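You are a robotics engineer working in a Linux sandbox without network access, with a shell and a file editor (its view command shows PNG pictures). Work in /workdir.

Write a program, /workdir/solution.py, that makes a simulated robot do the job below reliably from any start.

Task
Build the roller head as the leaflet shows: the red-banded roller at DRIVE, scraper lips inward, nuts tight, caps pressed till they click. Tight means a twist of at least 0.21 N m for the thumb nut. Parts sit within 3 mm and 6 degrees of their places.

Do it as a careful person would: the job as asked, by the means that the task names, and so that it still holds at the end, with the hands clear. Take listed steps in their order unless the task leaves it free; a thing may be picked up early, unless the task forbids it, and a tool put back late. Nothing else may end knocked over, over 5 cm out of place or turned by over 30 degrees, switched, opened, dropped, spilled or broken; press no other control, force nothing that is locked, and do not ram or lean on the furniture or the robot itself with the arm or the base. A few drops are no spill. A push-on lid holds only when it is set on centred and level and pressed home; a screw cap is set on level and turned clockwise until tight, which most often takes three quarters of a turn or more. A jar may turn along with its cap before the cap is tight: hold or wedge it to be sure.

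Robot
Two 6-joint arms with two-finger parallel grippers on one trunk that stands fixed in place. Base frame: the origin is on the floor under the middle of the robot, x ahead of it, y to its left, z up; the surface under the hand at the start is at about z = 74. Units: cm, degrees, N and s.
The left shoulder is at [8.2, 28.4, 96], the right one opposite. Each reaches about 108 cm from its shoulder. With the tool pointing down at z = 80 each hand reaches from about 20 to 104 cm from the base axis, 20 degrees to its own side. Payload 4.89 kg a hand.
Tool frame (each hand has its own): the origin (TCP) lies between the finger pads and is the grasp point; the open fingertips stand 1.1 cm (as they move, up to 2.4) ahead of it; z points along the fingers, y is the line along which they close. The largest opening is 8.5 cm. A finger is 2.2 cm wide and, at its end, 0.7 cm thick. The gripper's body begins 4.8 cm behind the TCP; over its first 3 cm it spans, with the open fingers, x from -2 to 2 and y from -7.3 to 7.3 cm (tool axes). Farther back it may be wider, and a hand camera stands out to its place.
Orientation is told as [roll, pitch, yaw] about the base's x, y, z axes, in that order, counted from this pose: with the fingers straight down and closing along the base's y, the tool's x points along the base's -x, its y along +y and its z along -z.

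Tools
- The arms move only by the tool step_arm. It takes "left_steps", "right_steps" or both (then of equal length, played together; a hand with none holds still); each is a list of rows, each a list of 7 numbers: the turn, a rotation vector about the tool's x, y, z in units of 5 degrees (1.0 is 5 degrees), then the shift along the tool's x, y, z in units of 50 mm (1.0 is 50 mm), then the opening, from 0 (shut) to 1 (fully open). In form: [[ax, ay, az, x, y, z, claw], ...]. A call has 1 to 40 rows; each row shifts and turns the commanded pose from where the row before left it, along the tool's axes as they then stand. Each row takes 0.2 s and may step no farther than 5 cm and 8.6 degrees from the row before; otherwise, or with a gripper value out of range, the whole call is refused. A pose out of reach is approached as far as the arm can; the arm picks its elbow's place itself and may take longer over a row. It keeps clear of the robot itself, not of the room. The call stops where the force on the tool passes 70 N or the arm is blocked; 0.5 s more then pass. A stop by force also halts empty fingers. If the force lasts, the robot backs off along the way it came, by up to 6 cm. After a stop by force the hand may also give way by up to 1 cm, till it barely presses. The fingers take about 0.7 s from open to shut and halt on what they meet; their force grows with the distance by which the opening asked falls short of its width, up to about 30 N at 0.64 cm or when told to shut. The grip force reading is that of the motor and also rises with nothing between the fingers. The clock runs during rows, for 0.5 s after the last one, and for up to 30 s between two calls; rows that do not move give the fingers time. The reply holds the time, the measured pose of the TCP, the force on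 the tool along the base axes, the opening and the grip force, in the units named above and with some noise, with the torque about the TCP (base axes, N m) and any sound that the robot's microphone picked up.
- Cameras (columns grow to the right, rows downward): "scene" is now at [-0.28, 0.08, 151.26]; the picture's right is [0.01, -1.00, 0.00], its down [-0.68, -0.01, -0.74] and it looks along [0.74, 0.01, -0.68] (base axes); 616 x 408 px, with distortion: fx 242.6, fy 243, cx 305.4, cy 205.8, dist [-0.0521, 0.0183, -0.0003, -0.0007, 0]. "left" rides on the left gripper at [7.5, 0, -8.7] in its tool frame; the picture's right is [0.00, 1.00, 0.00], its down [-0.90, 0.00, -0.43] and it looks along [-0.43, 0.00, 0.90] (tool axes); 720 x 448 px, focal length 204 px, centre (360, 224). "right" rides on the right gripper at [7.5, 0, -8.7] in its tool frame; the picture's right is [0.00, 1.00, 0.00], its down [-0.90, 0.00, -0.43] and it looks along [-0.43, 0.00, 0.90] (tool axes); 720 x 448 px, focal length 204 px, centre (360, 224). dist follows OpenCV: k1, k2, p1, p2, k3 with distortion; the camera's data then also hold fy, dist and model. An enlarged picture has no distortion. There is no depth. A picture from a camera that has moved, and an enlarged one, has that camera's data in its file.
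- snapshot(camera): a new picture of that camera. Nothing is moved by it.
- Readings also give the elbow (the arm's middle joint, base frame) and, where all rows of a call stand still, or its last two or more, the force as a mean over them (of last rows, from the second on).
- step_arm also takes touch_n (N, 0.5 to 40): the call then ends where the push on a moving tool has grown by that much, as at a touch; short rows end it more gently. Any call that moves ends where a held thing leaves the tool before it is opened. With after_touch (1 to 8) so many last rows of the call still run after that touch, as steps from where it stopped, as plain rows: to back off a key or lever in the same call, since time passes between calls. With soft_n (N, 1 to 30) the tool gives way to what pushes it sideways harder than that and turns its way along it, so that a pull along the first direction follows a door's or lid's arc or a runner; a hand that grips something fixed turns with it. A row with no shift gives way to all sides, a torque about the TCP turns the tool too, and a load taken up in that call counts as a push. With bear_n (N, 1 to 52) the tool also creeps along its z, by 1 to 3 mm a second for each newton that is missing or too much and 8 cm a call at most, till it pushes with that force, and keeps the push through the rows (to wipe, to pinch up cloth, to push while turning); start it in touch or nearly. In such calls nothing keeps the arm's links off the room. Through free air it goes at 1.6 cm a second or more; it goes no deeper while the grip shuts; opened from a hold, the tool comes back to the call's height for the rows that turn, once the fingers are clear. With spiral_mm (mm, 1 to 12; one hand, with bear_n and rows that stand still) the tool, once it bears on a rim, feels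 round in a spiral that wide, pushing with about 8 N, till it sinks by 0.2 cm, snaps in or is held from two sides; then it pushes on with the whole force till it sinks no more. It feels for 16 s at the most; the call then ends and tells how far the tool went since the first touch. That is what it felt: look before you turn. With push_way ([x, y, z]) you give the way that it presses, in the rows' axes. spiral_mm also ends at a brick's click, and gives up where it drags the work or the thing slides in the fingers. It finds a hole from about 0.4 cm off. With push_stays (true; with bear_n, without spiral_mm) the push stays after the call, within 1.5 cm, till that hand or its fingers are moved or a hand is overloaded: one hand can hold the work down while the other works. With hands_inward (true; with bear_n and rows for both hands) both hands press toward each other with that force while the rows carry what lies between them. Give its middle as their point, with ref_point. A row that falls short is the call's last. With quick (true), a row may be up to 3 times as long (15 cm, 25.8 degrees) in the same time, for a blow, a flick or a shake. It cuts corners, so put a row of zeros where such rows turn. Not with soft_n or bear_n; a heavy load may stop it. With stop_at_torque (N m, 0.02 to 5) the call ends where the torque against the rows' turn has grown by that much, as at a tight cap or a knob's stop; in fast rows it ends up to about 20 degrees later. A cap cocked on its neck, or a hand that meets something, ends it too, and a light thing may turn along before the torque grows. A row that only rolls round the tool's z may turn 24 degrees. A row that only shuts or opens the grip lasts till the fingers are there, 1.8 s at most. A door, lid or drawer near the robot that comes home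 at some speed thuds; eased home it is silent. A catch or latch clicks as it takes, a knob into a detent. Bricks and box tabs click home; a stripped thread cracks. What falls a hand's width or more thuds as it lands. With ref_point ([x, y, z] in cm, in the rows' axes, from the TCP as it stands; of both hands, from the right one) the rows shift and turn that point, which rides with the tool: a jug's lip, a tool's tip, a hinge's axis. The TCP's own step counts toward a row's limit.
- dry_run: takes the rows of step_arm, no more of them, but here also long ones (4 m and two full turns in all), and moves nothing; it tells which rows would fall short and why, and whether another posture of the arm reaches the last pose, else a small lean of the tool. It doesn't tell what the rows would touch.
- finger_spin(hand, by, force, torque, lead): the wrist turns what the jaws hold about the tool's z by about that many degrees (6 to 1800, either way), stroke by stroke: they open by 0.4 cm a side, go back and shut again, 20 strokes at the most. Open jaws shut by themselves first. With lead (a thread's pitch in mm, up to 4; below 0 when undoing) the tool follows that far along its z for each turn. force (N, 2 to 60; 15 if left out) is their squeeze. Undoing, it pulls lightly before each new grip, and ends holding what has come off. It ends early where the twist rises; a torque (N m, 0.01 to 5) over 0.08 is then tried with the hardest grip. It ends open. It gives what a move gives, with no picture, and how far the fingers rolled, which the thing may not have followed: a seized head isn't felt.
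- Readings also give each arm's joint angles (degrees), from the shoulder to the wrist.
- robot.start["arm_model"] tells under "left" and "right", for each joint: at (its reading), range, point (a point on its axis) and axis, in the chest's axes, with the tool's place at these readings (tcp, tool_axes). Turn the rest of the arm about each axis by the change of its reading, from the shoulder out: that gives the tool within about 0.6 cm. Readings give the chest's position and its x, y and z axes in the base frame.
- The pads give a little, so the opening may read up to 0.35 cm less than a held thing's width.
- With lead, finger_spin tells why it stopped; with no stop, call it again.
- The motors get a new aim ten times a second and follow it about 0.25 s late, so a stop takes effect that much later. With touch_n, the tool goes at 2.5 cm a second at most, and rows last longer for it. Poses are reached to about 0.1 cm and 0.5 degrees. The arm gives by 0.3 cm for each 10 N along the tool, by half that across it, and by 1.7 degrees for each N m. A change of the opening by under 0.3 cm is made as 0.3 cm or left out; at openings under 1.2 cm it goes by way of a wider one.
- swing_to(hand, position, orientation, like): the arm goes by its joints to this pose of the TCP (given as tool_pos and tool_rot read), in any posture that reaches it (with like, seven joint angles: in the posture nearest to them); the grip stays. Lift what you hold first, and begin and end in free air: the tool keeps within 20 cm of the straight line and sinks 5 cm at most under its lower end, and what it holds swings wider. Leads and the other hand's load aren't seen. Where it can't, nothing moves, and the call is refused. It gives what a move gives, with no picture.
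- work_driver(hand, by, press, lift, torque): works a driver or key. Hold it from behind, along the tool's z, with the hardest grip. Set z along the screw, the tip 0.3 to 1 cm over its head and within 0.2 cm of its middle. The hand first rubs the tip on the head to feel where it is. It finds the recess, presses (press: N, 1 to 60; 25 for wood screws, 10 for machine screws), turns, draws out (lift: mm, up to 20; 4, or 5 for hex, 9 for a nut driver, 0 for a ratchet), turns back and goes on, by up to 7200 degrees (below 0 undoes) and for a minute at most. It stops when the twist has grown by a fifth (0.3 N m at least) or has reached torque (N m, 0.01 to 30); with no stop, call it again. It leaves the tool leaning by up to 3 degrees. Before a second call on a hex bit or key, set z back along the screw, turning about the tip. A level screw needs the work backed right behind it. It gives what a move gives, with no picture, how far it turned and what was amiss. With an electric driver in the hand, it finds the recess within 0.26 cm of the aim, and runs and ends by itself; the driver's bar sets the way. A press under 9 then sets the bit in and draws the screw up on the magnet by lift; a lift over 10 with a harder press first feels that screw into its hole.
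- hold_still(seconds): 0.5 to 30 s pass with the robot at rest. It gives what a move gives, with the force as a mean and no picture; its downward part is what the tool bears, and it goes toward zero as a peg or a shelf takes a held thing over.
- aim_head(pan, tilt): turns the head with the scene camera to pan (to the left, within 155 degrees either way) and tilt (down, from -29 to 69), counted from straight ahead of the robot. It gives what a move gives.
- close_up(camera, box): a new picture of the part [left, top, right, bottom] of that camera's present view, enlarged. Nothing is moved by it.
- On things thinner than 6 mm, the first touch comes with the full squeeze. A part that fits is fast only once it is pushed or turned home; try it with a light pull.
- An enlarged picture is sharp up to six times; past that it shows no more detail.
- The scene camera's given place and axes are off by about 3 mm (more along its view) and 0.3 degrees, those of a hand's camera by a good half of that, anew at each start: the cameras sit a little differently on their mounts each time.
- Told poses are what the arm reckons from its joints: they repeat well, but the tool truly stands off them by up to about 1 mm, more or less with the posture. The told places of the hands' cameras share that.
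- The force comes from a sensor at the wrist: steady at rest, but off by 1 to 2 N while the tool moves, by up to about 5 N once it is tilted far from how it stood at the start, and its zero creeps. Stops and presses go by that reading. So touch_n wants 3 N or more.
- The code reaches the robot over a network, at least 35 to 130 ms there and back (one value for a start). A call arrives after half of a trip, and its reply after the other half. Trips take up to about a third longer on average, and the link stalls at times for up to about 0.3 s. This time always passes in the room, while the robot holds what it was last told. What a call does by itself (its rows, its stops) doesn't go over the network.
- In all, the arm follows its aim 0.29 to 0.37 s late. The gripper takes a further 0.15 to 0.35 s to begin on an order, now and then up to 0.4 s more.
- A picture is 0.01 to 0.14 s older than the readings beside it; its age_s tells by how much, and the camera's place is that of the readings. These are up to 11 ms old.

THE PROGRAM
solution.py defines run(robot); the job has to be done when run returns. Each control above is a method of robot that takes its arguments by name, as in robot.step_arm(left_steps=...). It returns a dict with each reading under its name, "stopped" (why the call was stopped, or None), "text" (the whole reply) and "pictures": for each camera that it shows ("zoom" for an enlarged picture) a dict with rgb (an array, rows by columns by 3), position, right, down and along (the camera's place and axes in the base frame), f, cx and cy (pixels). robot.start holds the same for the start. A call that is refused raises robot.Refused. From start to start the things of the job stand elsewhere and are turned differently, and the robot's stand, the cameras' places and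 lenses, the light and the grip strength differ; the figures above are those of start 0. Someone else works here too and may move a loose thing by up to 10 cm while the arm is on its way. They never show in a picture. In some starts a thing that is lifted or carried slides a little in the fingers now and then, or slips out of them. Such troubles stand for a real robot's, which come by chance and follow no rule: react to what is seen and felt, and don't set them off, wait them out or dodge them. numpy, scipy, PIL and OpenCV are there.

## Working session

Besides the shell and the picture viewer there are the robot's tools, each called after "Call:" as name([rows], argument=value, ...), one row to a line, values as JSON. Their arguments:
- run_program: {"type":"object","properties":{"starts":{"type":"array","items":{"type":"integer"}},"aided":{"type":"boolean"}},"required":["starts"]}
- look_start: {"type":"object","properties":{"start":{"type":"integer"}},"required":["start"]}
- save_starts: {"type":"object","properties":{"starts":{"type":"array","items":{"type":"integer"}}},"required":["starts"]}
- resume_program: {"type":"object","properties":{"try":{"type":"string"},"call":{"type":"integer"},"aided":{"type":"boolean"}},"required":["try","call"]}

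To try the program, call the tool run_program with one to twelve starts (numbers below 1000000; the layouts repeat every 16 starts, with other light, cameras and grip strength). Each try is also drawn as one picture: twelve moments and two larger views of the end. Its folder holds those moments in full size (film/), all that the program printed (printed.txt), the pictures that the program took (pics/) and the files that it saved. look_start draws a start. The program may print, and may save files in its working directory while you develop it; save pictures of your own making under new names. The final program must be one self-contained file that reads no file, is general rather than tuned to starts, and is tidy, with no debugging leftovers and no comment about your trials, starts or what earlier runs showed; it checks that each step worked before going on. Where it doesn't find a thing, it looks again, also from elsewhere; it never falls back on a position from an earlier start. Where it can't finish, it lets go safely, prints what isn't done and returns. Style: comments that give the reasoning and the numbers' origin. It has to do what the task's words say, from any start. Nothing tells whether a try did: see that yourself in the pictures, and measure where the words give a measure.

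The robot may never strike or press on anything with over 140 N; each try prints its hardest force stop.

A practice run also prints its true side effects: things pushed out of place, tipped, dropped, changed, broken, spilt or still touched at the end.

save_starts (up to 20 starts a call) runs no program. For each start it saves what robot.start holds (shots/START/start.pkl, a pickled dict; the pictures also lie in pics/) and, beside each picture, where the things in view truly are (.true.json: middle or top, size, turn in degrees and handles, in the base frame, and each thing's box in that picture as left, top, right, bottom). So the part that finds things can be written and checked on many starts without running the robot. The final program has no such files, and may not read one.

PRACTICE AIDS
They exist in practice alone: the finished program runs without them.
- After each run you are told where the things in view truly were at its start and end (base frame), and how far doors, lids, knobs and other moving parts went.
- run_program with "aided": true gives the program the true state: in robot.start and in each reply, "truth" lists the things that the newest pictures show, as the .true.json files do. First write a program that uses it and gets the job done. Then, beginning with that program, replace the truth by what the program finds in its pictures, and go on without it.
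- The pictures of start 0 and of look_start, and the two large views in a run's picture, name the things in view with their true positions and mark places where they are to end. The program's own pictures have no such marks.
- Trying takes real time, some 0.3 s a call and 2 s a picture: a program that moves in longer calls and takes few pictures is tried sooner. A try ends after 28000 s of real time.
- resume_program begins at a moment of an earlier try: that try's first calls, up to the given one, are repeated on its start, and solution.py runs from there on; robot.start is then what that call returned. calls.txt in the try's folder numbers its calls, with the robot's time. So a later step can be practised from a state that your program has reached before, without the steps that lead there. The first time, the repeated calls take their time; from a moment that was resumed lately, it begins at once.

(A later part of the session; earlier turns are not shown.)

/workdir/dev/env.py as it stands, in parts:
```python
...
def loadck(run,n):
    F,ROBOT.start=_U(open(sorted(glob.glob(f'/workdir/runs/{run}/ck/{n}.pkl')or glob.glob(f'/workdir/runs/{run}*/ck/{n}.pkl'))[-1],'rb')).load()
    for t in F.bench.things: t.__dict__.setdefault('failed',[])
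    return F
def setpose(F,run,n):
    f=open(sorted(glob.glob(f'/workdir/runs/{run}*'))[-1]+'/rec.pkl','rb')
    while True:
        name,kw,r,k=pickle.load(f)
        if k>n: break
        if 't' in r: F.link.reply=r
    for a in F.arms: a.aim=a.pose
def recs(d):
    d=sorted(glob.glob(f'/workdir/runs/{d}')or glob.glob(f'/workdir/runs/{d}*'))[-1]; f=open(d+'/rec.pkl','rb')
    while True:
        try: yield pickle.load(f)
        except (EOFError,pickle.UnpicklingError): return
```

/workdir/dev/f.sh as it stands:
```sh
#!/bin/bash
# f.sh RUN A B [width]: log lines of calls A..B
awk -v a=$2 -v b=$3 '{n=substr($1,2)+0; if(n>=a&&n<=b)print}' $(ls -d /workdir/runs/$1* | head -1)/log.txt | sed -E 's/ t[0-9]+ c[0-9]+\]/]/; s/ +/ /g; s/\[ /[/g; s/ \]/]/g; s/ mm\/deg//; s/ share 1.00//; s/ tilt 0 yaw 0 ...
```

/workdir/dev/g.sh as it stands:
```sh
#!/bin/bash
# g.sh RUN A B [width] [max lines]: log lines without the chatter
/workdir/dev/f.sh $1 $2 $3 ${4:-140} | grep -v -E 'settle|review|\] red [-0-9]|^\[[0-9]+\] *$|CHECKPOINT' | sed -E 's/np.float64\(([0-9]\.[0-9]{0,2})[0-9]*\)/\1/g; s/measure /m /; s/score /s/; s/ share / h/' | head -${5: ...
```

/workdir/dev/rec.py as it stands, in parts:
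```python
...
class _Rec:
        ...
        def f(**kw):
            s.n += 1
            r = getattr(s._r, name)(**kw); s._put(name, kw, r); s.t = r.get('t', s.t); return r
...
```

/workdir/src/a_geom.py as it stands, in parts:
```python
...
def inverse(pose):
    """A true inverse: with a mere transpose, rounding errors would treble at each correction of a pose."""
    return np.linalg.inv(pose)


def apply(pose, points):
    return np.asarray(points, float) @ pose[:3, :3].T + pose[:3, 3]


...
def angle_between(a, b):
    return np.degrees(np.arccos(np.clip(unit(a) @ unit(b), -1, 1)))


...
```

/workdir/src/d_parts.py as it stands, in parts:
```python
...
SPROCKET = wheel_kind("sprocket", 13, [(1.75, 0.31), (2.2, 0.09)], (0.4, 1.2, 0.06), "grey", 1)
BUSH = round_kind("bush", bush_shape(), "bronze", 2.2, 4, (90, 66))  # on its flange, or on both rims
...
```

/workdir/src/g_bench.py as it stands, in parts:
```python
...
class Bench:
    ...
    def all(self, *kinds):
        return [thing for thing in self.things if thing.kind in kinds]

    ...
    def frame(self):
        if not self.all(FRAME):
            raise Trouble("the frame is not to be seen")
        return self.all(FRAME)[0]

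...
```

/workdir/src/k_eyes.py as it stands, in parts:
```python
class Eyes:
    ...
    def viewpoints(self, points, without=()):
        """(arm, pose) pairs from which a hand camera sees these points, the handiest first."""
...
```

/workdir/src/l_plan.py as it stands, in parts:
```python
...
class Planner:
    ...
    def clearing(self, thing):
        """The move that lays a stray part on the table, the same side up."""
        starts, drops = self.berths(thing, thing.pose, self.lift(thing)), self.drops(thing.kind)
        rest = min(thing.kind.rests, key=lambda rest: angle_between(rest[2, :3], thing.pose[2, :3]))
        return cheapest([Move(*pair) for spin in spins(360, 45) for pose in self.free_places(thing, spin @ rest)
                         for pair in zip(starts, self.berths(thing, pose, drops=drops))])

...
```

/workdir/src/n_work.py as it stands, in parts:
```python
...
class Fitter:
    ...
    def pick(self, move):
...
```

View /workdir/dev/a.png

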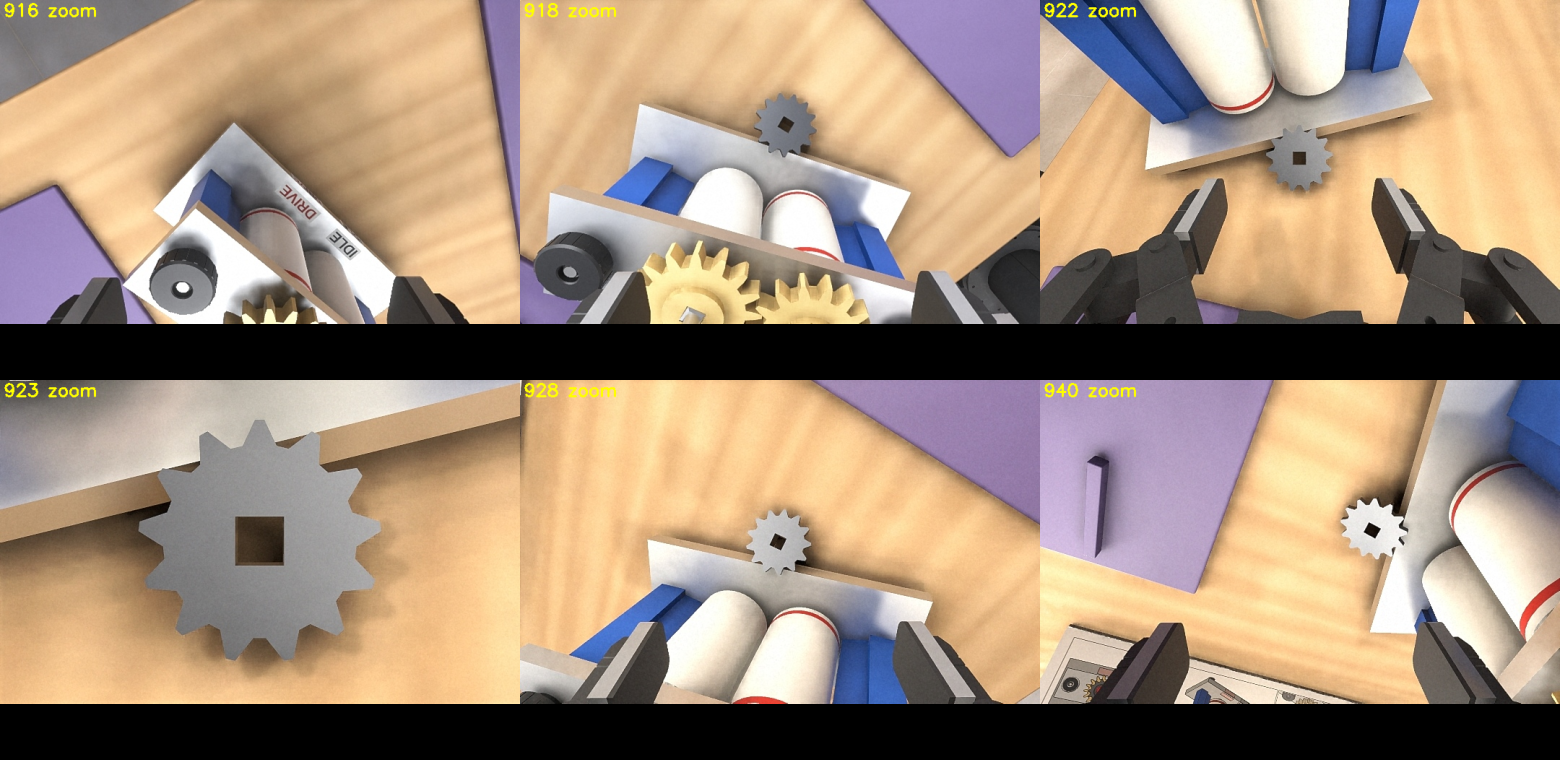

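```bash
cd /workdir; export OPENBLAS_NUM_THREADS=1; python - <<'E'
exec(open('dev/env.py').read())
for name,kw,r,n in recs('023_start108'):
    if 931<=n<=937 or 946<=n<=951:
        print(n,name,{k:(len(v) if k.endswith('steps') else v) for k,v in kw.items()},np.array(r['right_tool_pos']),np.array(r['right_contact_force']),r['right_opening'],r['stopped'])
E
dev/g.sh 023_start107 385 450 200 50;  dev/g.sh 023_start103 358 540 200 70
```

```text
931 step_arm {'right_steps': 4} [87.02  2.41 80.09] [-0.5 -0.3 -0.3] 0.0 None
932 step_arm {'right_steps': 4} [87.02  2.41 80.1 ] [-0.2 -0.1 -0.6] 0.0 None
933 step_arm {'right_steps': 14, 'touch_n': 4} [87.01  2.38 78.57] [-0.3 -0.5  0.3] 0.0 stopped in row 14 (right hand): the force on the tool changed by as much as was asked; the commanded pose now lies on the row's line, as far along as the tool got
934 step_arm {'right_steps': 1} [87.    2.38 78.56] [-1.3 -0.2  3.3] 0.0 None
935 step_arm {'right_steps': 17, 'touch_n': 10} [90.16 -1.49 78.39] [-0.7  0.7 -0.5] 0.0 None
936 step_arm {'right_steps': 3, 'touch_n': 10} [90.17 -1.48 79.87] [-1.1  0.4 -0.8] 0.0 None
937 step_arm {'left_steps': 1} [90.17 -1.48 79.86] [-1.   0.5 -0.8] 0.0 None
946 step_arm {'right_steps': 4} [86.94  2.37 80.07] [-1.  -0.2 -0.6] 0.0 None
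947 step_arm {'right_steps': 4} [87.08  2.38 80.05] [-0.9  0.2 -0.9] 0.0 None
948 step_arm {'right_steps': 14, 'touch_n': 4} [87.08  2.33 78.55] [-0.6 -0.3  0. ] 0.0 stopped in row 14 (right hand): the force on the tool changed by as much as was asked; the commanded pose now lies on the row's line, as far along as the tool got
949 step_arm {'right_steps': 1} [87.08  2.34 78.55] [-1.4 -0.1  2.8] 0.0 None
950 step_arm {'right_steps': 17, 'touch_n': 10} [90.28 -1.46 78.31] [-0.6  0.9 -1.2] 0.0 None
951 step_arm {'right_steps': 3, 'touch_n': 10} [90.25 -1.46 79.84] [-1.5  0.1 -0.8] 0.0 None
[385] lowered [0.12 -0.05 0.9 -0.02 -0.19 0.26] [0.06 0.05 0.64] [0.09 -0.17 0.14] False
[388] m bush s0.71 h0.75 [0.61 -0.47 0.64 -0.18 -0.35 -0.]
[388] seat bush at the IDLE end [0.61 -0.47 0.64] True
[395] DRAG bush left [90.81 6.29 79.02] [0.03 -0.26 -0.97] [-1.69 4.71 0.]
[407] bush [90.44 6.73 75.07] tilt 67 yaw -96 s0.57 colour 0.99 worth 6.3 bush [90.44 6.73 75.07] tilt 67 yaw -96 score 0.57 h1.00 colour 0.99 worth 6.3 bush [90.44 6.73 75.07] tilt 67 yaw -
[410] DRAG bush left [90.51 6.39 79.37] [0.03 -0.26 -0.97] [-1.45 4.78 0.]
[422] bush [90.45 6.76 75.15] tilt 69 yaw -96 s0.56 colour 0.99 worth 1.9
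[428] DRAG bush left [90.52 6.33 79.] [0.03 -0.26 -0.97] [-1.46 4.78 0.]
[440] bush [90.74 8.33 75.07] tilt 0 yaw -0 s0.55 colour 0.86 worth 5.7 bush [90.74 8.33 75.07] score 0.55 h1.00 colour 0.86 worth 5.5 bush [90.74 8.33 75.07] tilt 0 yaw -0 score 0.55 share 
[441] MOVE bush left bush at the DRIVE end 2.8 lean 10
[445] m bush s0.66 [-0.26 0.21 0.37 0.19 0.23 -0.]
[449] at [0.06 0.04 0.52 0.1 -0.08 -0.05]
[450] gripped 2.57 2.6 [-0.19 0.2 -0.6] 27.9
[358] m bush s0.76 h0.79 [-0.05 0.15 -0.01 0.06 -0.08 -0.]
[358] FORCED DROP bush from [83.77 -6.66 101.08] frame [2.86 2.05 27.08]
[359] HEARD thud, thud
[360] TROUBLE the bush slipped out of the fingers 
[369] frame frame [81.68 -3.87 75.33] tilt 0 yaw -89 s0.73 colour 0.65 worth 168.1 [-0.02 -0. -0.06]
[372] m frame s0.72 [-0.41 0.15 0.69 0.02 -0.03 0.09]
[385] frame frame [81.62 -3.86 75.39] tilt 0 yaw -89 s0.71 colour 0.65 worth 165.1 [-0.03 -0.01 -0.07]
[385] bush [66.36 35.69 75.08] tilt 0 yaw -0 s0.73 h0.82 colour 0.95 worth 8.9
[387] bush [88.87 -0.67 74.69] tilt 180 yaw 0 s0.60 h0.84 colour 0.92 worth 6.5
[387] MOVE bush left bush at the IDLE end 6.0 lean 0
[392] m bush s0.81 [-0.66 0.19 0.83 0.22 0.48 -0.]
[398] at [0.41 -0.07 1.44 0.19 0.09 -0.09]
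[399] gripped 2.56 2.6 [-1.3 1.13 -0.18] 24.2
[401] m bush s0.77 h0.83 [0.14 -0.11 0.38 -0.28 -0.32 0.]
[403] m bush s0.70 h0.83 [0.05 0.13 0.22 -0. 0.05 0.]
[405] m frame s0.72 h0.73 [0.2 -0.06 1.32 0.04 -0.13 -0.11]
[405] m frame s0.91 h0.31 [0.27 -0.05 -0.02 0. -0.01 -0.19]
[405] m idle roller s0.62 h0.25 [-0.26 -0.08 0.08 0.2 -0.18 -0.19]
[407] m bush s0.70 h0.83 [-0.02 -0.03 -0.05 -0.03 0. 0.]
[413] lowered [0.15 0.66 1.01 0.13 -0.14 0.11] [-0.48 0.68 1.65] [-0.19 -0.22 0.02] False
[416] m bush s0.64 h0.88 [-0.09 0.3 1.09 -0.22 -0.02 -0.]
[416] seat bush at the IDLE end [-0.09 0.3 1.09] True
[430] frame frame [81.62 -3.87 75.39] tilt 0 yaw -89 s0.72 colour 0.67 worth 163.7 [-0.06 -0.01 -0.06]
[432] bush [88.85 -0.7 74.7] tilt 180 yaw -0 s0.65 h0.79 colour 0.91 worth 7.1
[434] DRAG bush left [89.55 -0. 77.68] [0.03 -0.64 -0.77] [4.34 2.49 0.]
[445] PLAN bush left bush at the DRIVE end 4.2 lean 14
[448] bush [88.48 -1.01 74.73] tilt 180 yaw 0 s0.69 colour 0.87 worth 10.9
[451] TROUBLE no way to get at the bush 
[461] frame frame [81.63 -3.87 75.39] tilt 0 yaw -89 s0.71 colour 0.66 worth 163.8 [-0.06 -0.01 -0.06]
[463] m frame s0.71 [0.13 0.45 0.13 0. -0.01 0.11]
[464] TROUBLE a place cannot be looked at from near 
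[473] frame frame [81.61 -3.86 75.41] tilt 0 yaw -89 s0.70 colour 0.67 worth 163.0 [-0.08 -0.05 -0.06]
[475] m frame s0.64 [0.31 -0.45 0.35 -0. -0.03 0.05]
[485] frame frame [81.58 -3.86 75.44] tilt 0 yaw -89 s0.71 colour 0.67 worth 161.6 [-0.14 -0. -0.07]
[487] bush [88.59 -0.94 74.58] tilt 177 yaw -0 s0.66 h0.69 colour 0.89 worth 6.1
[489] DRAG bush left [89.3 -0.26 77.81] [0.03 -0.64 -0.77] [5. -0.01 0.]
[499] PLAN bush right bush at the DRIVE end 4.4 lean 29
[502] bush [88.15 -0.47 74.7] tilt 180 yaw 0 s0.67 colour 0.81 worth 10.1 bush [88.15 -0.47 74.7] tilt 180 yaw 0 score 0.67 h1.00 colour 0.81 worth 10.1
[515] frame frame [81.58 -3.86 75.44] tilt 0 yaw -89 s0.70 colour 0.67 worth 160.5 [-0.15 -0. -0.07]
[517] bush [88.33 -0.32 74.29] tilt 178 yaw -0 s0.66 h0.54 colour 0.94 worth 5.2
[530] frame frame [81.58 -3.86 75.43] tilt 0 yaw -89 s0.70 colour 0.67 worth 162.3 [-0.14 -0. -0.07]
[532] bush [88.35 -0.34 74.36] tilt 177 yaw -0 s0.68 h0.55 colour 0.87 worth 5.5
[535] TROUBLE no way to get at the bush 
```

```bash
cd /workdir; cat src/h_arm.py src/f_body.py
```

```text
# ---------------------------------------------------------------------------
# Moving an arm
# ---------------------------------------------------------------------------

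def tool_pose(reply, hand):
    pose = shift(reply[f"{hand}_tool_pos"])
    pose[:3, :3] = Rotation.from_euler("xyz", reply[f"{hand}_tool_rot"], degrees=True).as_matrix()
    return pose @ DOWN


class Link:
    """The robot, the newest readings that it gave, and all that it has heard."""

    def __init__(self, robot):
        self.robot, self.reply, self.sounds = robot, dict(robot.start), []

    def call(self, control, **arguments):
        try:
            reply = getattr(self.robot, control)(**arguments)
        except self.robot.Refused as refusal:
            raise Trouble(f"the robot refused a call ({refusal})") from refusal
        self.sounds += re.findall(r"[a-z]+", str(reply.get("heard", "")))
        if "heard" in reply: LOG("  HEARD", reply["heard"])  # DEV
        if "t" in reply:  # pictures come without readings
            self.reply = reply
        return reply


class Arm:
    """One arm with its gripper and camera.

    Rows count from the commanded pose, so that is kept in aim.  load is the thing in the
    fingers, grasp its pose in the tool's axes, and origin where it was taken from.
    """

    GRAIN = np.repeat([0.1, 0.5], 3)  # the motors take their aim in such steps (cm, degrees)

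    def __init__(self, link, hand, bench):
        self.link, self.hand, self.bench = link, hand, bench
        self.linkage = Linkage(hand, link.robot.start)
        self.aim, self.claw = self.pose, FULL_OPENING
        self.load = self.grasp = self.origin = None
        self.lens = LENS
        # Beside the robot and short of the table, where the head camera sees past the arm.
        self.rest = placed(DOWN, [42, 56 * self.linkage.side, bench.height + 30])

    @property
    def pose(self):
        return tool_pose(self.link.reply, self.hand)

    @property
    def opening(self):
        return self.link.reply[f"{self.hand}_opening"]

    @property
    def force(self):
        """In the base's axes; the mean, if the last call ended on still rows."""
        return np.array(self.link.reply.get(f"{self.hand}_mean force") or self.link.reply[f"{self.hand}_contact_force"])

    @property
    def torque(self):
        return np.array(self.link.reply[f"{self.hand}_ft_torque"])

    def rows(self, poses):
        """Rows that lead through some poses, and the aim before and after each.

        The robot takes shifts to 0.1 mm, so each row starts where the rounded ones truly lead.
        """
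        rows, way = [], [self.aim]
        for goal in poses:
            for pose in between(way[-1], goal, 4.9, 8.4):
                step = inverse(way[-1]) @ pose
                vector, offset = turn_vector(step).round(1), step[:3, 3].round(2)
                rows.append(np.r_[vector / 5, offset / 5, self.claw / FULL_OPENING].tolist())
                way.append(way[-1] @ placed(turn(vector), offset))
        return rows, way

    def follow(self, poses, **options):
        """Goes through these poses, one a row; False if the robot stopped short."""
        rows, aims = self.rows(poses)
        for first in range(0, len(rows), 40):
            way = aims[first:first + 41]
            reply = self.link.call("step_arm", **{f"{self.hand}_steps": rows[first:first + 40]}, **options)
            self.aim = way[-1]
            if reply["stopped"] and "the row's line" in reply["stopped"]:  # a touch: the aim stays on the way
                self.aim = min((pose for pair in zip(way, way[1:]) for pose in between(*pair, 0.03, 0.15)),
                               key=lambda pose: np.linalg.norm(difference(pose, self.pose) / self.GRAIN))
            elif reply["stopped"] or "bear_n" in options or "soft_n" in options:
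                self.aim = self.pose
            elif np.greater(gap(self.aim, self.pose), (4, 12)).any():  # far more than it lags
                self.aim = self.pose
                raise Trouble("the arm did not follow its aim")
            if self.load:
                self.load.pose = self.pose @ self.grasp
                self.check_load(reply["stopped"] or "")
            if reply["stopped"]:
                if "as much as was asked" not in reply["stopped"]: LOG("  STOP", reply["stopped"])  # DEV
                return False
        return True

    def check_load(self, stop):
        if "left the tool" in stop:
            self.wait(4)  # the fingers close if it is really gone
        elif self.opening < 0.25:
            thing, self.load = self.load, None
            thing.held = thing.inspected = False
            thing.pose = shift((self.bench.floor(thing.kind, thing.middle) - thing.hull()[:, 2].min()) * Z) @ thing.pose
            raise Dropped(f"the {thing.kind.name} slipped out of the fingers")

    def line(self, goal, step=4.5, swing=8.0, **options):
        return self.follow(between(self.aim, goal, step, swing), **options)

    def settle(self, goal):
        """Goes to a nearby pose in free air, as closely as the motors' steps allow."""
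        for _ in range(3):
            self.follow(between(self.aim, goal) + [goal] * 3)
            error = difference(self.pose, goal)
            LOG("      settle", error * [10, 10, 10, 1, 1, 1])
            error[abs(error) < 0.62 * self.GRAIN] = 0
            if not error.any():
                return
            self.aim = nudged(self.aim, error)
        self.follow([goal] * 3)

    def wait(self, rows=2):
        self.follow([self.aim] * rows)

    def open_to(self, opening):
        self.claw = float(np.clip(opening, 0, FULL_OPENING))
        self.wait(1)

    def spread(self, opening):
        """Sets the empty fingers for the next task, higher up if they lack the room here."""
        opening = round(min(opening, FULL_OPENING), 1)
        if abs(opening - self.claw) < 0.1:
            return
        for rise in (0, 4, 8, 14):
            pose = self.raised(self.aim, rise)
            if pose is not None and self.gaps([pose], opening).min() > 0.8:
                if rise:
                    self.travel(pose)
                break
        self.open_to(opening)

    def take(self, thing):
        self.load, self.grasp, self.origin = thing, inverse(self.pose) @ thing.pose, thing.pose
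        thing.held, thing.score = True, 1.0

    @property
    def hold(self):
        return Hold(self.load.kind, inverse(self.grasp), self.opening)

    def withdraw(self, hold):
        """Lets go, and draws the fingers back the way they point."""
        if self.load:
            self.load.held, self.load = False, None
        self.open_to(hold.opening)
        back = self.aim @ shift(0, 0, -hold.standoff)
        self.follow(between(self.aim, back, 1.0) + [back] * 3)

    def escape(self):
        """Goes gently upward, away from whatever went wrong below."""
        if not self.load and self.claw < self.opening - 0.3:  # shut on something that is not to come along
            self.open_to(self.opening + 2 * SPARE)
        higher = self.raised(self.aim, 8)
        if higher is not None and self.room([self.aim])[0] < 2.5:
            self.line(higher, 0.5, touch_n=20)

    def reaches(self, poses):
        return self.linkage.usable(self.linkage.joints(poses))

    def gaps(self, poses, openings=None, without=()):
        """The bench's gaps to this arm and its load at each pose, with an opening for each."""
        poses = np.asarray(poses)
        openings = np.broadcast_to(round(self.opening, 1) if openings is None else openings, len(poses))
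        balls = [carried(poses, np.array([hand_balls(opening) for opening in openings])),
                 arm_balls(self.linkage, np.nan_to_num(self.linkage.joints(poses)))]
        if self.load and self.load not in without:
            balls.append(carried(poses @ self.grasp, points_as_balls(self.load.kind.skin)))
        return self.bench.gaps(np.concatenate(balls, 1), [*without, self.load])

    def room(self, poses):
        """The least gap at each pose, with the fingers and the load as they are."""
        return self.gaps(poses).min(0)

    def raised(self, pose, rise):
        """That pose higher up, drawn toward the shoulder as far as the reach demands."""
        inward = unit((self.linkage.base - pose[:3, 3]) * [1, 1, 0])
        poses = np.array([shift(rise * Z + draw * inward) @ pose for draw in np.arange(0, 16, 0.5)])
        usable = self.reaches(poses)
        return poses[usable.argmax()] if usable.any() else None

    def sweep(self, a, b):
        """Poses from a to b as the joints turn evenly, which never leaves their range."""
        ends = self.linkage.joints([a, b])
        count = 1
        while True:
            poses = list(self.linkage.frames(np.linspace(*ends, count + 1))[0][1:-1]) + [b]
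            worst = max(max(distance / 4.5, angle / 8) for distance, angle in map(gap, [a] + poses, poses))
            if worst <= 1:
                return poses
            count = max(count + 1, int(count * worst))

    def route(self, goal):
        """The lowest way up, across and down that keeps 3 cm off everything between its ends."""
        if not self.reaches(goal):
            raise Trouble("a pose is out of reach")
        ends, rises = np.array([self.aim, goal]), (0, 3, 6, 10, 15, 21)
        rooms = self.room(ends) - 0.3

        def spare(way):
            """The room beyond what is wanted, which is less near a tight end."""
            poses = filled(way)
            away = np.linalg.norm(poses[:, None, :3, 3] - ends[:, :3, 3], axis=-1)
            return min(0, (self.room(poses) - np.minimum((rooms + 0.2 * away).min(1), 3.0)).min())

        @functools.lru_cache(maxsize=None)
        def climb(end, rise):
            """The roomiest way up from an end: straight, or after a step aside."""
            best = (-np.inf, None)
            for far, way in [(0, Z), *itertools.product((1.5, 6), circle(8))]:
                foot = shift(far * way) @ ends[end]
                # The arm lags behind its aim; a still row at each corner keeps it from cutting it.
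                poses = [foot, foot] if far else []
                poses += [self.raised(foot, height) for height in rises if 0 < height <= rise]
                if all(pose is not None and self.reaches(pose) for pose in poses):
                    poses = [ends[end], *poses, *poses[-1:]]
                    best = max(best, (spare(poses), poses), key=lambda pair: pair[0])
                if best[0] == 0:
                    break
            return best

        best = (-np.inf, None)
        for heights in sorted(itertools.product(rises, rises), key=sum):
            (first, up), (last, down) = map(climb, (0, 1), heights)
            if min(first, last) > best[0] + 0.05 and np.isfinite(self.linkage.joints(up[-1])).all():
                across = self.sweep(up[-1], down[-1])
                way = up[1:] + across + down[-2::-1]
                best = max(best, (min(first, spare(up[-1:] + across), last), way), key=lambda pair: pair[0])
            if best[0] == 0:
                break
        if best[1] is None or self.room(filled(best[1])).min() < min(0.4, *rooms):
            raise Trouble("no free way for the arm")
        return best[1]

    def travel(self, goal):
        """Goes to a pose round everything known, feeling its way where it is tight."""
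        poses = self.route(goal) + [goal] * 2
        tight = [self.room(filled(pair)).min() < 0.8 for pair in zip([self.aim] + poses, poses)]
        for careful, stretch in itertools.groupby(zip(tight, poses), key=lambda pair: pair[0]):
            if not self.follow([pose for _, pose in stretch], **{"touch_n": 12} if careful else {}):
                raise Trouble("the arm was stopped on its way")

    @property
    def parked(self):
        return gap(self.aim, self.rest)[0] < 1

    def park(self):
        if not self.parked:
            self.travel(self.rest)

    def view(self, pose):
        """The whole field of the hand camera with the tool at a pose."""
        base = self.link.robot.start["pictures"][self.hand]
        return View(base["rgb"], pose @ self.lens, base["f"], (base["cx"], base["cy"]),
                    [(finger_shape(round(self.opening, 1)), pose @ SIDEWAYS)])

    def look(self, points, margin=1.0):
        """A close-up from the hand camera of these points and margin cm round them."""
        whole = self.view(self.pose)
        pixels = np.clip(whole.project(points), 0, whole.size)
        span = np.ptp(pixels, axis=0) + 2 * margin * whole.scale(np.mean(points, 0))
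        half = whole.size / 2 * np.clip((span / whole.size).max(), 1 / 6, 1)
        middle = np.clip((pixels.min(0) + pixels.max(0)) / 2, half, whole.size - half)
        box = np.r_[middle - half, middle + half].tolist()
        picture = self.link.call("close_up", camera=self.hand, box=box)["pictures"]["zoom"]
        return View(picture["rgb"], whole.pose, picture["f"],
                    (picture["cx"] - 0.5, picture["cy"] - 0.5), whole.blockers)


# ---------------------------------------------------------------------------
# The robot's own body.  The finger linkage was measured in pictures of the gripper.
# ---------------------------------------------------------------------------

FULL_OPENING = 8.5
PAD = 1.1  # half the width of a finger
LENS = shift(7.5, 0, -8.7) @ turn(Y, -25.5) @ turn(Z, 90)  # the hand camera in the tool's axes
SIDEWAYS = turn(X + Y + Z, 120)  # for outlines drawn in the tool's y and z


def fingertip(opening):
    """How far the tips stand ahead of the TCP: the fingers swing on 5.75 cm links."""
    return np.sqrt(5.75 ** 2 - (opening / 2 - 0.57) ** 2) - 3.3


def finger_links(opening):
    """One finger's links as (end, end, half width, half thickness), the ends in y and z."""
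    y, tip, shut = opening / 2, fingertip(opening), 1 - opening / FULL_OPENING
    inner, outer = (y + 0.75, tip - 4.45), (y + 2.55, tip - 5.1)
    knuckle = (6.2 - 0.7 * shut, 2.4 * shut - 8.7)
    return [(inner, (1.3, -7.75), 1.95, 0.65), (inner, outer, 1.35, 0.75),
            (outer, knuckle, 1.35, 0.8), (knuckle, (3.1, -8.4), 1.35, 0.9)]


@functools.lru_cache(maxsize=None)
def hand_balls(opening):
    """Balls (x, y, z, radius) that fill the hand.  The pads are bare points, to be exact."""
    finger = [(x, opening / 2 + side * (0.75 + 0.19 * back), fingertip(opening) - back, 0)
              for back in (0, 0.6, 1.3, 2.1, 2.9, 3.7) for side in (0, 1)
              for x in np.linspace(-PAD, PAD, 4 if back < 1 else 3)]
    for a, b, half, radius in finger_links(opening):
        finger += [(x, *point, radius) for point in np.linspace(a, b, 4)
                   for x in (radius - half, half - radius)]
    body = [(x, y, -5.9, 1.1) for x in (-1, 0, 1) for y in (-1.4, 0, 1.4)]  # the palm, 4.8 cm back
    body += [(x, y, -7.9, 1.7) for x in (-2, 0, 2) for y in (-2, 0, 2)]
    body += [(0, 0, z, 4.6) for z in (-11.5, -14.5, -18)]
    body += [(-4.6, y, z, 2.0) for y in (-1.2, 1.2) for z in (-9.4, -12)]
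    body += [(8.7, 0, -10.1, 2.5), (5.8, 0, -11, 2.2)]  # the camera and its bracket
    return np.concatenate([finger, np.array(finger) * [1, -1, 1, 1], body])


@functools.lru_cache(maxsize=None)
def finger_shape(opening):
    """Both fingers as they block the hand camera's sight, drawn 2 mm larger, in SIDEWAYS axes."""
    y, tip = opening / 2, fingertip(opening)
    pieces = [([(y - 0.12, tip + 0.2), (y - 0.12, tip - 4.4), (y + 1.8, tip - 4.4),
                (y + 0.95, tip + 0.2)], PAD), (rectangle(4, 6, 2, -9.2), 3.0)]
    for a, b, half, radius in finger_links(opening):
        along = unit(np.subtract(b, a)) * (radius + 0.1)
        across = along @ [[0, 1], [-1, 0]]
        pieces.append(([a - along - across, b + along - across, b + along + across,
                        a - along + across], half))
    shape = Shape()
    for corners, half in pieces:
        for outline in (np.array(corners), np.array(corners)[::-1] * [-1, 1]):
            shape.solids.append(Prism(outline, -half - 0.2, half + 0.2))
    return shape


def points_as_balls(points):
    return np.c_[points, np.zeros(len(points))]


def carried(poses, balls):
    """Balls at each of several poses: an array of poses by balls by 4."""
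    out = np.empty((len(poses), balls.shape[-2], 4), np.float32)
    out[..., :3] = balls[..., :3] @ poses[:, :3, :3].transpose(0, 2, 1) + poses[:, None, :3, 3]
    out[..., 3] = balls[..., 3]
    return out


def arm_balls(linkage, joints):
    """Balls along the forearm and round the three wrist housings, for an array of postures."""
    mix = np.array([[0.45, 0.55, 0, 0], [0.3, 0.7, 0, 0], [0.15, 0.85, 0, 0], [0, 1, 0, 0],
                    [0, 0.5, 0.5, 0], [0, 0, 1, 0], [0, 0, 0.5, 0.5], [0, 0, 0, 1]])
    centres = mix @ linkage.frames(joints)[1]
    radii = np.broadcast_to([5.5, 5.5, 5.5, 7.2, 5.5, 7.2, 5.5, 7.2], centres.shape[:-1])
    return np.concatenate([centres, radii[..., None]], -1).astype(np.float32)
```

```bash
cd /workdir; export OPENBLAS_NUM_THREADS=1; grep -n CHECKPOINT runs/023_start103/log.txt | tr '\n' ' ' | cut -c1-900; echo; ls runs/023_start107/ck | sort -n | tr '\n' ' ' | cut -c1-300; echo; cat > dev/x.py <<'E'
exec(open('dev/env.py').read())
for run,n,kind in (('023_start103',433,BUSH),('023_start108',941,SPROCKET),('023_start107',408,BUSH),('023_start107',389,BUSH)):
    cks=sorted(int(f.split('/')[-1][:-4]) for f in glob.glob(f'runs/{run}/ck/*.pkl')); n=min(cks,key=lambda k:abs(k-n))
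    F=loadck(run,n); setpose(F,run,n)
    for t in F.bench.all(kind):
        if t.built: continue
        t0=time.time(); m=F.planner.clearing(t)
        print(run,n,t.middle,apply(inverse(F.bench.frame.pose),t.middle),round(t.tilt),t.inspected,m and (m.arm.hand,round(m.cost,1),round(angle_between(m.pick[:3,2],-Z))),round(time.time()-t0,1))
E
python dev/x.py; cat src/d_parts.py
```

```text
72:[30 t59 c10] CHECKPOINT 78:[33 t65 c11] CHECKPOINT 96:[57 t99 c12] CHECKPOINT 99:[63 t110 c13] CHECKPOINT 133:[91 t165 c17] CHECKPOINT 134:[94 t171 c18] CHECKPOINT 175:[130 t232 c24] CHECKPOINT 187:[135 t250 c28] CHECKPOINT 226:[174 t321 c36] CHECKPOINT 232:[179 t336 c37] CHECKPOINT 249:[205 t380 c39] CHECKPOINT 261:[224 t431 c53] CHECKPOINT 268:[228 t447 c60] CHECKPOINT 288:[258 t507 c67] CHECKPOINT 293:[262 t514 c68] CHECKPOINT 311:[288 t564 c69] CHECKPOINT 331:[315 t608 c70] CHECKPOINT 334:[319 t621 c72] CHECKPOINT 355:[346 t666 c73] CHECKPOINT 377:[373 t707 c75] CHECKPOINT 378:[376 t715 c76] CHECKPOINT 410:[417 t778 c79] CHECKPOINT 411:[421 t795 c83] CHECKPOINT 426:[445 t850 c91] CHECKPOINT 430:[449 t859 c92] CHECKPOINT 442:[464 t887 c101] CHECKPOINT 454:[476 t909 c110] CHECKPOINT 468:[499 t961 c116] CHECKPOINT 472:[503 t971 c118] CHECKPOINT 473:[506 t984 c123] CHECKPOINT 484:[521

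30.pkl 72.pkl 100.pkl 103.pkl 139.pkl 144.pkl 156.pkl 181.pkl 210.pkl 215.pkl 241.pkl 268.pkl 273.pkl 299.pkl 303.pkl 332.pkl 335.pkl 362.pkl 389.pkl 393.pkl 404.pkl 408.pkl 419.pkl 423.pkl 426.pkl 437.pkl 441.pkl 465.pkl 493.pkl 608.pkl 612.pkl 640.pkl 956.pkl 982.pkl 1013.pkl 1042.pkl 1054.pkl 105

023_start108 941 [87.03  2.41 75.45] [-0.27  6.04  1.5 ] 153 True ('right', np.float64(8.4), 21) 6.4
023_start107 408 [90.44  6.73 75.07] [5.36 6.33 0.97] 67 True ('left', np.float64(2.9), 23) 10.7
023_start107 389 [90.54  6.52 75.13] [5.49 6.14 1.02] 62 False ('left', np.float64(2.6), 18) 8.9
# ---------------------------------------------------------------------------
# The kit.  Sizes were measured by fitting these models to close-up pictures.
# Every part's z points up as built, from its underside.  The frame's x points toward DRIVE.
# ---------------------------------------------------------------------------

AXLE, POST = 2.6, 8.0  # distance of the roller axes and of the posts from the frame's middle
BASE_TOP, SHOULDER, STUD_TOP = 2.2, 12.1, 14.6
PLATE_TOP = SHOULDER + 1.0
ROLLER_FOOT = BASE_TOP + 0.8 - 1.6  # the barrel rests on the bush's flange
SQUARE_FOOT = 12.6  # on a roller, where the square for the gears begins
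TOOTH = 360 / 16
PITCH = 0.125  # of the M8 studs
MAT_TOP = 0.8


def toothed(count, flank):
    """The outline of a wheel whose tooth has these (radius, half width) pairs."""
    half = [(np.sqrt(radius ** 2 - width ** 2), width, 0) for radius, width in flank]
    tooth = [(x, -y, 0) for x, y, _ in half] + half[::-1]
    return np.concatenate([apply(turn(Z, 360 * i / count), tooth)[:, :2] for i in range(count)])


def frame_shape():
    shape = Shape(0.15)
    shape.prism(rectangle(20, 9), 1.0, BASE_TOP)
    shape.solids.append(Prism(rectangle(19, 8), 0, 1.0))
    for end in (1, -1):
        shape.ring(0.97, BASE_TOP, 1, end * AXLE)
        shape.prism(rectangle(1.2, 1.2, end * POST), BASE_TOP, SHOULDER)
        shape.drum(0.38, SHOULDER, STUD_TOP, end * POST, bevel=(None, 0.1))
    return shape


def bush_shape():
    shape = Shape(0.07)
    shape.drum(0.9, 0, 1.0, bevel=(0.1, None))
    shape.drum(1.3, 1.0, 1.8, bevel=(0, 0.04))
    shape.ring(0.75, 1.8, 1)
    shape.bore(0.62, 1.67, 1, 1.8)
    shape.bore(0.62, 0.12, -1, 0)
    return shape


def roller_shape(square_top, banded):
    shape = Shape(0.1)
    shape.drum(0.6, 0, 1.6, bevel=(0.1, None))
    shape.drum(2.5, 1.6, 10.6, bevel=(0.1, 0.1))
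    shape.drum(0.6, 10.6, SQUARE_FOOT, bevel=(None, 0.09))
    shape.prism(rectangle(0.83, 0.83), SQUARE_FOOT, square_top)
    shape.drum(0.3, square_top, square_top + 1, bevel=(None, 0.07))
    for z in (2.1, 2.5, 9.7, 10.1) if banded else ():
        shape.ring(2.5, z, 0)
    return shape


def scraper_shape():
    """The lip points along x; the two ends are alike."""
    shape = Shape(0.12)
    body, lip = rectangle(2, 2), np.array([[1, -0.5], [2.76, -0.09], [2.76, 0.09], [1, 0.5]])
    shape.prism(np.concatenate([body[:4], lip]), 0, 9.6, solid=False)
    shape.solids += [Prism(body, 0, 9.6), Prism(lip, 0, 9.6)]
    shape.loop(rectangle(1.25, 1.25), 0, -1)
    shape.loop(rectangle(1.25, 1.25), 9.6, 1)
    return shape


def plate_shape():
    shape = Shape(0.12)
    shape.prism(rectangle(19.4, 5.4), 0, 1.0)
    for end, (z, facing) in itertools.product((1, -1), ((0, -1), (1.0, 1))):
        shape.ring(0.99, z, facing, end * AXLE)
        shape.ring(0.52, z, facing, end * POST)
    return shape


def nut_shape():
    shape = Shape(0.07)
    shape.drum(0.85, 0, 0.4, bevel=(0, None))
    shape.drum(1.4, 0.4, 1.6, bevel=(0.1, 0.1))
    shape.ring(0.46, 1.6, 1)
    shape.ring(0.46, 0, -1)
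    return shape


def wheel_shape(outline, thickness, hub, bevel):
    """A gear or the sprocket: a toothed disc, a hub on top and a square bore."""
    shape = Shape(0.08)
    shape.loop(outline, thickness, 1)
    shape.loop(outline, 0, -1)
    radii = np.linalg.norm(outline, axis=1)
    shape.solids.append(Drum(radii.min(), 0, thickness))
    shape.bulk.append(Drum(radii.max(), 0, thickness))
    shape.drum(hub, thickness, 1.4, bevel=(None, bevel))
    shape.loop(rectangle(0.86, 0.86), 1.4, 1)
    shape.loop(rectangle(0.86, 0.86), 0, -1)
    return shape


def cap_shape():
    shape = Shape(0.06)
    shape.drum(0.9, 0, 1.4, bevel=(0, 0.2))
    shape.ring(0.44, 0, -1)
    shape.bore(0.32, 0.12, -1, 0)
    return shape


def mat_shape(for_rollers):
    """Either mat, x pointing away from the robot, with the holders that stand up from it."""
    shape = Shape(0.3)
    shape.loop(rectangle(26.1, 25.2), MAT_TOP - 0.1, 1)  # its edges are rounded
    shape.solids.append(Prism(rectangle(26.1, 25.2), 0, MAT_TOP))
    for end in (1, -1):
        if for_rollers:
            shape.drum(1.64, MAT_TOP, 2.6, 8.35, 5.2 * end, bevel=(None, 0))
            shape.prism(rectangle(1.07, 1.07, -1.55, 1.3 + 5.4 * end), MAT_TOP, 2.8)
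        else:
            shape.prism(rectangle(7.4, 0.7, 8.1, 5.2 * end), MAT_TOP, MAT_TOP + 1.0)
    return shape


def leaflet_shape():
    """An A3 sheet.  x runs up it, from the middle of the part that shows against the table."""
    shape = Shape(0.4)
    shape.loop(rectangle(29.7, 42, 7), 0, 1)
    shape.solids.append(Prism(rectangle(29.7, 42, 7), -0.4, 0))
    return shape


def spins(span, step):
    return [turn(Z, angle) for angle in np.arange(np.ceil(span / step - 1e-6)) * step]


def lying(*rolls, tilt=90):
    """On its side, pointing any way, after each of these turns about its own axis."""
    return [spin @ turn(Y, tilt) @ turn(Z, roll) for spin in spins(360, 12) for roll in rolls]


def over(height):
    """The turn that stands a thing of this height on its head, in the same place."""
    return turn_about(Z * height / 2, X, 180)


class Kind:
    """A sort of thing.

    colour, blob   its tint, and the width (cm) of the patch that it makes in a picture
    count          how many there are
    rests          the orientations in which it can lie on a level top
    twins          moves after which it looks nearly the same, to be told apart by small edges
    same           moves after which it is the same
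    """

    def __init__(self, name, shape, colour, blob, count, rests, twins=(), same=(np.eye(4),)):
        self.name, self.shape, self.colour, self.blob, self.count = name, shape, colour, blob, count
        self.rests, self.twins, self.same = rests, list(twins), np.array(same)
        self.hull, self.skin = shape.corners(), shape.skin()
        low, high = self.hull.min(0), self.hull.max(0)
        grid = np.stack(np.meshgrid(*np.linspace(low, high, 23)[1::2].T), -1).reshape(-1, 3)
        inside = grid[shape.distance(grid) < 0]
        self.middle = Z * inside[:, 2].mean()
        self.core = inside[np.linspace(0, len(inside) - 1, 37).astype(int)]
        self.radius = np.linalg.norm(self.hull - self.middle, axis=1).max()

    def upright(self, pose):
        """The same pose, told with z pointing up if the two ends are alike."""
        return max(pose @ self.same, key=lambda like: like[2, 2] > 0)


def either_way(rests):
    return rests + [rest @ turn(X, 180) for rest in rests]


def round_kind(name, shape, colour, blob, count, tilts=(90,)):
    rests = either_way([np.eye(4)]) + [rest for tilt in tilts for rest in lying(0, tilt=tilt)[::2]]
    return Kind(name, shape, colour, blob, count, rests, [over(shape.corners()[:, 2].max())], spins(360, 15))


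def roller_kind(name, square_top, banded):
    return Kind(name, roller_shape(square_top, banded), "white", 5, 1, [np.eye(4)] + lying(0),
                spins(90, 10)[1:] + [over(12.2)], spins(360, 15))


def wheel_kind(name, teeth, flank, sizes, colour, count):
    pitch = 360 / teeth
    return Kind(name, wheel_shape(toothed(teeth, flank), *sizes), colour, 4, count,
                either_way(spins(pitch, pitch / 4)), spins(90 if teeth == 16 else 360, pitch)[1:],
                spins(360, 90))


ASKEW = [turn(Z, angle) for angle in range(-30, 31, 6)]  # mats and leaflet face the robot
ROLLER_MAT = Kind("roller mat", mat_shape(True), "purple", 20, 1, ASKEW)
PLATE_MAT = Kind("plate mat", mat_shape(False), "purple", 20, 1, ASKEW)
LEAFLET = Kind("leaflet", leaflet_shape(), "white", 25, 1, [spin @ turn(Y, -60) for spin in ASKEW])
FRAME = Kind("frame", frame_shape(), "white", 9, 1, spins(180, 10))
PLATE = Kind("plate", plate_shape(), "white", 5, 1, spins(180, 8),
             same=[spin @ flip for spin in spins(360, 180) for flip in (np.eye(4), over(1.0))])
DRIVE = roller_kind("drive roller", 15.4, True)
IDLE = roller_kind("idle roller", 14.0, False)
SCRAPER = Kind("scraper", scraper_shape(), "blue", 3, 2, spins(360, 20) + lying(90, 180),
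               spins(360, 90)[1:], [np.eye(4), over(9.6)])
GEAR = wheel_kind("gear", 16, [(2.2, 0.27), (2.6, 0.2), (2.9, 0.095)], (1.0, 1.3, 0), "cream", 2)
SPROCKET = wheel_kind("sprocket", 13, [(1.75, 0.31), (2.2, 0.09)], (0.4, 1.2, 0.06), "grey", 1)
BUSH = round_kind("bush", bush_shape(), "bronze", 2.2, 4, (90, 66))  # on its flange, or on both rims
NUT = round_kind("nut", nut_shape(), "black", 2.4, 2)
RED_CAP = round_kind("red cap", cap_shape(), "red", 1.6, 1)
GREEN_CAP = round_kind("green cap", cap_shape(), "green", 1.6, 1)
ROLLERS = (DRIVE, IDLE)
CAPS = (RED_CAP, GREEN_CAP)
MATS = (ROLLER_MAT, PLATE_MAT)
FIXTURES = (*MATS, LEAFLET)
PARTS = (PLATE, DRIVE, IDLE, SCRAPER, GEAR, SPROCKET, BUSH, NUT, RED_CAP, GREEN_CAP)  # large first
```

```bash
cd /workdir; export OPENBLAS_NUM_THREADS=1; cat > dev/x.py <<'E'
exec(open('dev/env.py').read())
for run,n,kind in (('023_start103',449,BUSH),('023_start103',503,BUSH),('023_start103',464,BUSH)):
    cks=sorted(int(f.split('/')[-1][:-4]) for f in glob.glob(f'runs/{run}/ck/*.pkl')); n=min(cks,key=lambda k:abs(k-n))
    F=loadck(run,n); setpose(F,run,n)
    for t in F.bench.all(kind):
        if t.built: continue
        t0=time.time(); m=F.planner.clearing(t)
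        print(run,n,t.middle,apply(inverse(F.bench.frame.pose),t.middle),round(t.tilt),t.inspected,m and (m.arm.hand,round(m.cost,1),round(angle_between(m.pick[:3,2],-Z))),round(time.time()-t0,1))
        print(len(F.eyes.viewpoints(apply(t.pose,t.kind.core),[t])))
E
python dev/x.py; H=95 python dev/t.py 023_start103 358 540 bush | cut -c1-170 | head -30; dev/g.sh 023_start102 1085 1095 220 20;  dev/g.sh 023_start102 1212 1310 220 30
```

```text
023_start103 449 [88.48 -1.01 74.73] [-2.77  6.83  0.66] 180 True None 43.9
3
023_start103 503 [88.15 -0.47 74.7 ] [-3.29  6.47  0.58] 180 True None 40.5
3
023_start103 464 [88.47 -0.99 74.25] [-2.73  6.81  0.16] 4 True None 61.8
0
358 TRUE [81.6, -1.2, 76.1] tilt 0 yaw 41
358 TRUE [81.7, -6.4, 76.1] tilt 0 yaw 137
358 TRUE [66.4, 35.9, 74.9] tilt 0 yaw -36
358 TRUE [65.3, 24.1, 77.9] tilt 0 yaw 88
358 FORCED DROP from [83.7 -6.66 101.0] frame [2.86 2.05 27.0]
359 TRUE [88.8, -0.7, 74.9] tilt 180 yaw 55
360 TROUBLE the slipped out of the fingers 
369 review [66.3 35.6 75.0] tilt 0 yaw -0 s0.72 c0.98 w10.7
385 review [66.3 35.6 75.0] tilt 0 yaw -0 s0.72 c0.97 w10.6
385 [66.3 35.6 75.0] tilt 0 yaw -0 s0.73 share 0.82 c0.95 w8.9
387 [88.8 -0.67 74.6] tilt 180 yaw 0 s0.60 share 0.84 c0.92 w6.5
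387 MOVE left at the IDLE end 6.0 lean 0
391 review [66.5 35.8 75.0] tilt 0 yaw -0 s0.80 c0.96 w13.6
399 gripped 2.56 2.6 [-1.3 1.13 -0.18] 24.2
400 TRUE [66.4, 35.9, 77.8] tilt 0 yaw -36
402 TRUE [79.1, -1.3, 93.4] tilt 0 yaw -156
406 TRUE [81.6, -1.4, 92.3] tilt 0 yaw -156
409 TRUE [81.6, -1.2, 92.5] tilt 1 yaw -156
412 TRUE [81.6, -1.2, 87.1] tilt 0 yaw -156
416 seat at the IDLE end [-0.09 0.3 1.09] True
432 [88.8 -0.7 74.7 ] tilt 180 yaw -0 s0.65 share 0.79 c0.91 w7.1
434 review [88.8 -0.72 74.4] tilt 6 yaw -0 s0.69 c0.72 w8.3
434 DRAG left [89.5 -0. 77.6] [0.03 -0.64 -0.77] [4.34 2.49 0. ]
443 TRUE [88.5, -1.0, 74.9] tilt 180 yaw 61
448 review [88.4 -0.67 74.7] tilt 86 yaw 69 s0.34 c0.80 w-0.1
448 [88.4 -1.01 74.7] tilt 180 yaw 0 s0.69 c0.87 w10.9
451 review [88.4 -0.99 74.2] tilt 4 yaw -0 s0.73 c0.82 w9.0
451 TROUBLE no way to get at the 
464 TROUBLE a place cannot be looked at from near 
487 [88.5 -0.94 74.5] tilt 177 yaw -0 s0.66 share 0.69 c0.89 w6.1
[1088] at [-0.91 -0.5 0.22 0.06 0.19 -0.18]
[1089] gripped 0.0 5.75 [0.32 -0.96 3.42] 9.9
[1091] TROUBLE the fingers missed the gear 
[1212] m green cap s0.66 h0.70 [0.7 0.45 -0.43 0.49 -0.48 0.01]
[1212] FORCED DROP green cap from [90.98 -16.41 93.88] frame [7.56 -3.41 19.8]
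[1214] TROUBLE the green cap slipped out of the fingers 
[1223] frame frame [90.07 -8.22 75.42] tilt 0 yaw -59 s0.72 colour 0.67 worth 164.2 [-0.05 -0.05 -0.04]
[1226] m frame s0.52 [0.02 -0.85 0.23 -0.01 0.01 -0.14]
[1239] frame frame [90.05 -8.22 75.44] tilt 0 yaw -59 s0.72 colour 0.67 worth 162.2 [-0.07 0.04 -0.05]
[1258] green cap [88.39 -8.92 77.21] tilt 86 yaw 23 s0.75 h0.44 colour 0.83 worth 1.2 green cap [88.38 -8.9 77.21] tilt 86 yaw 24 score 0.75 share 0.44 colour 0.83 worth 1.2
[1301] TROUBLE no green cap is to be seen 
[1310] frame frame [90.05 -8.22 75.44] tilt 0 yaw -59 s0.71 colour 0.67 worth 162.5 [-0.08 0.04 -0.05]
```

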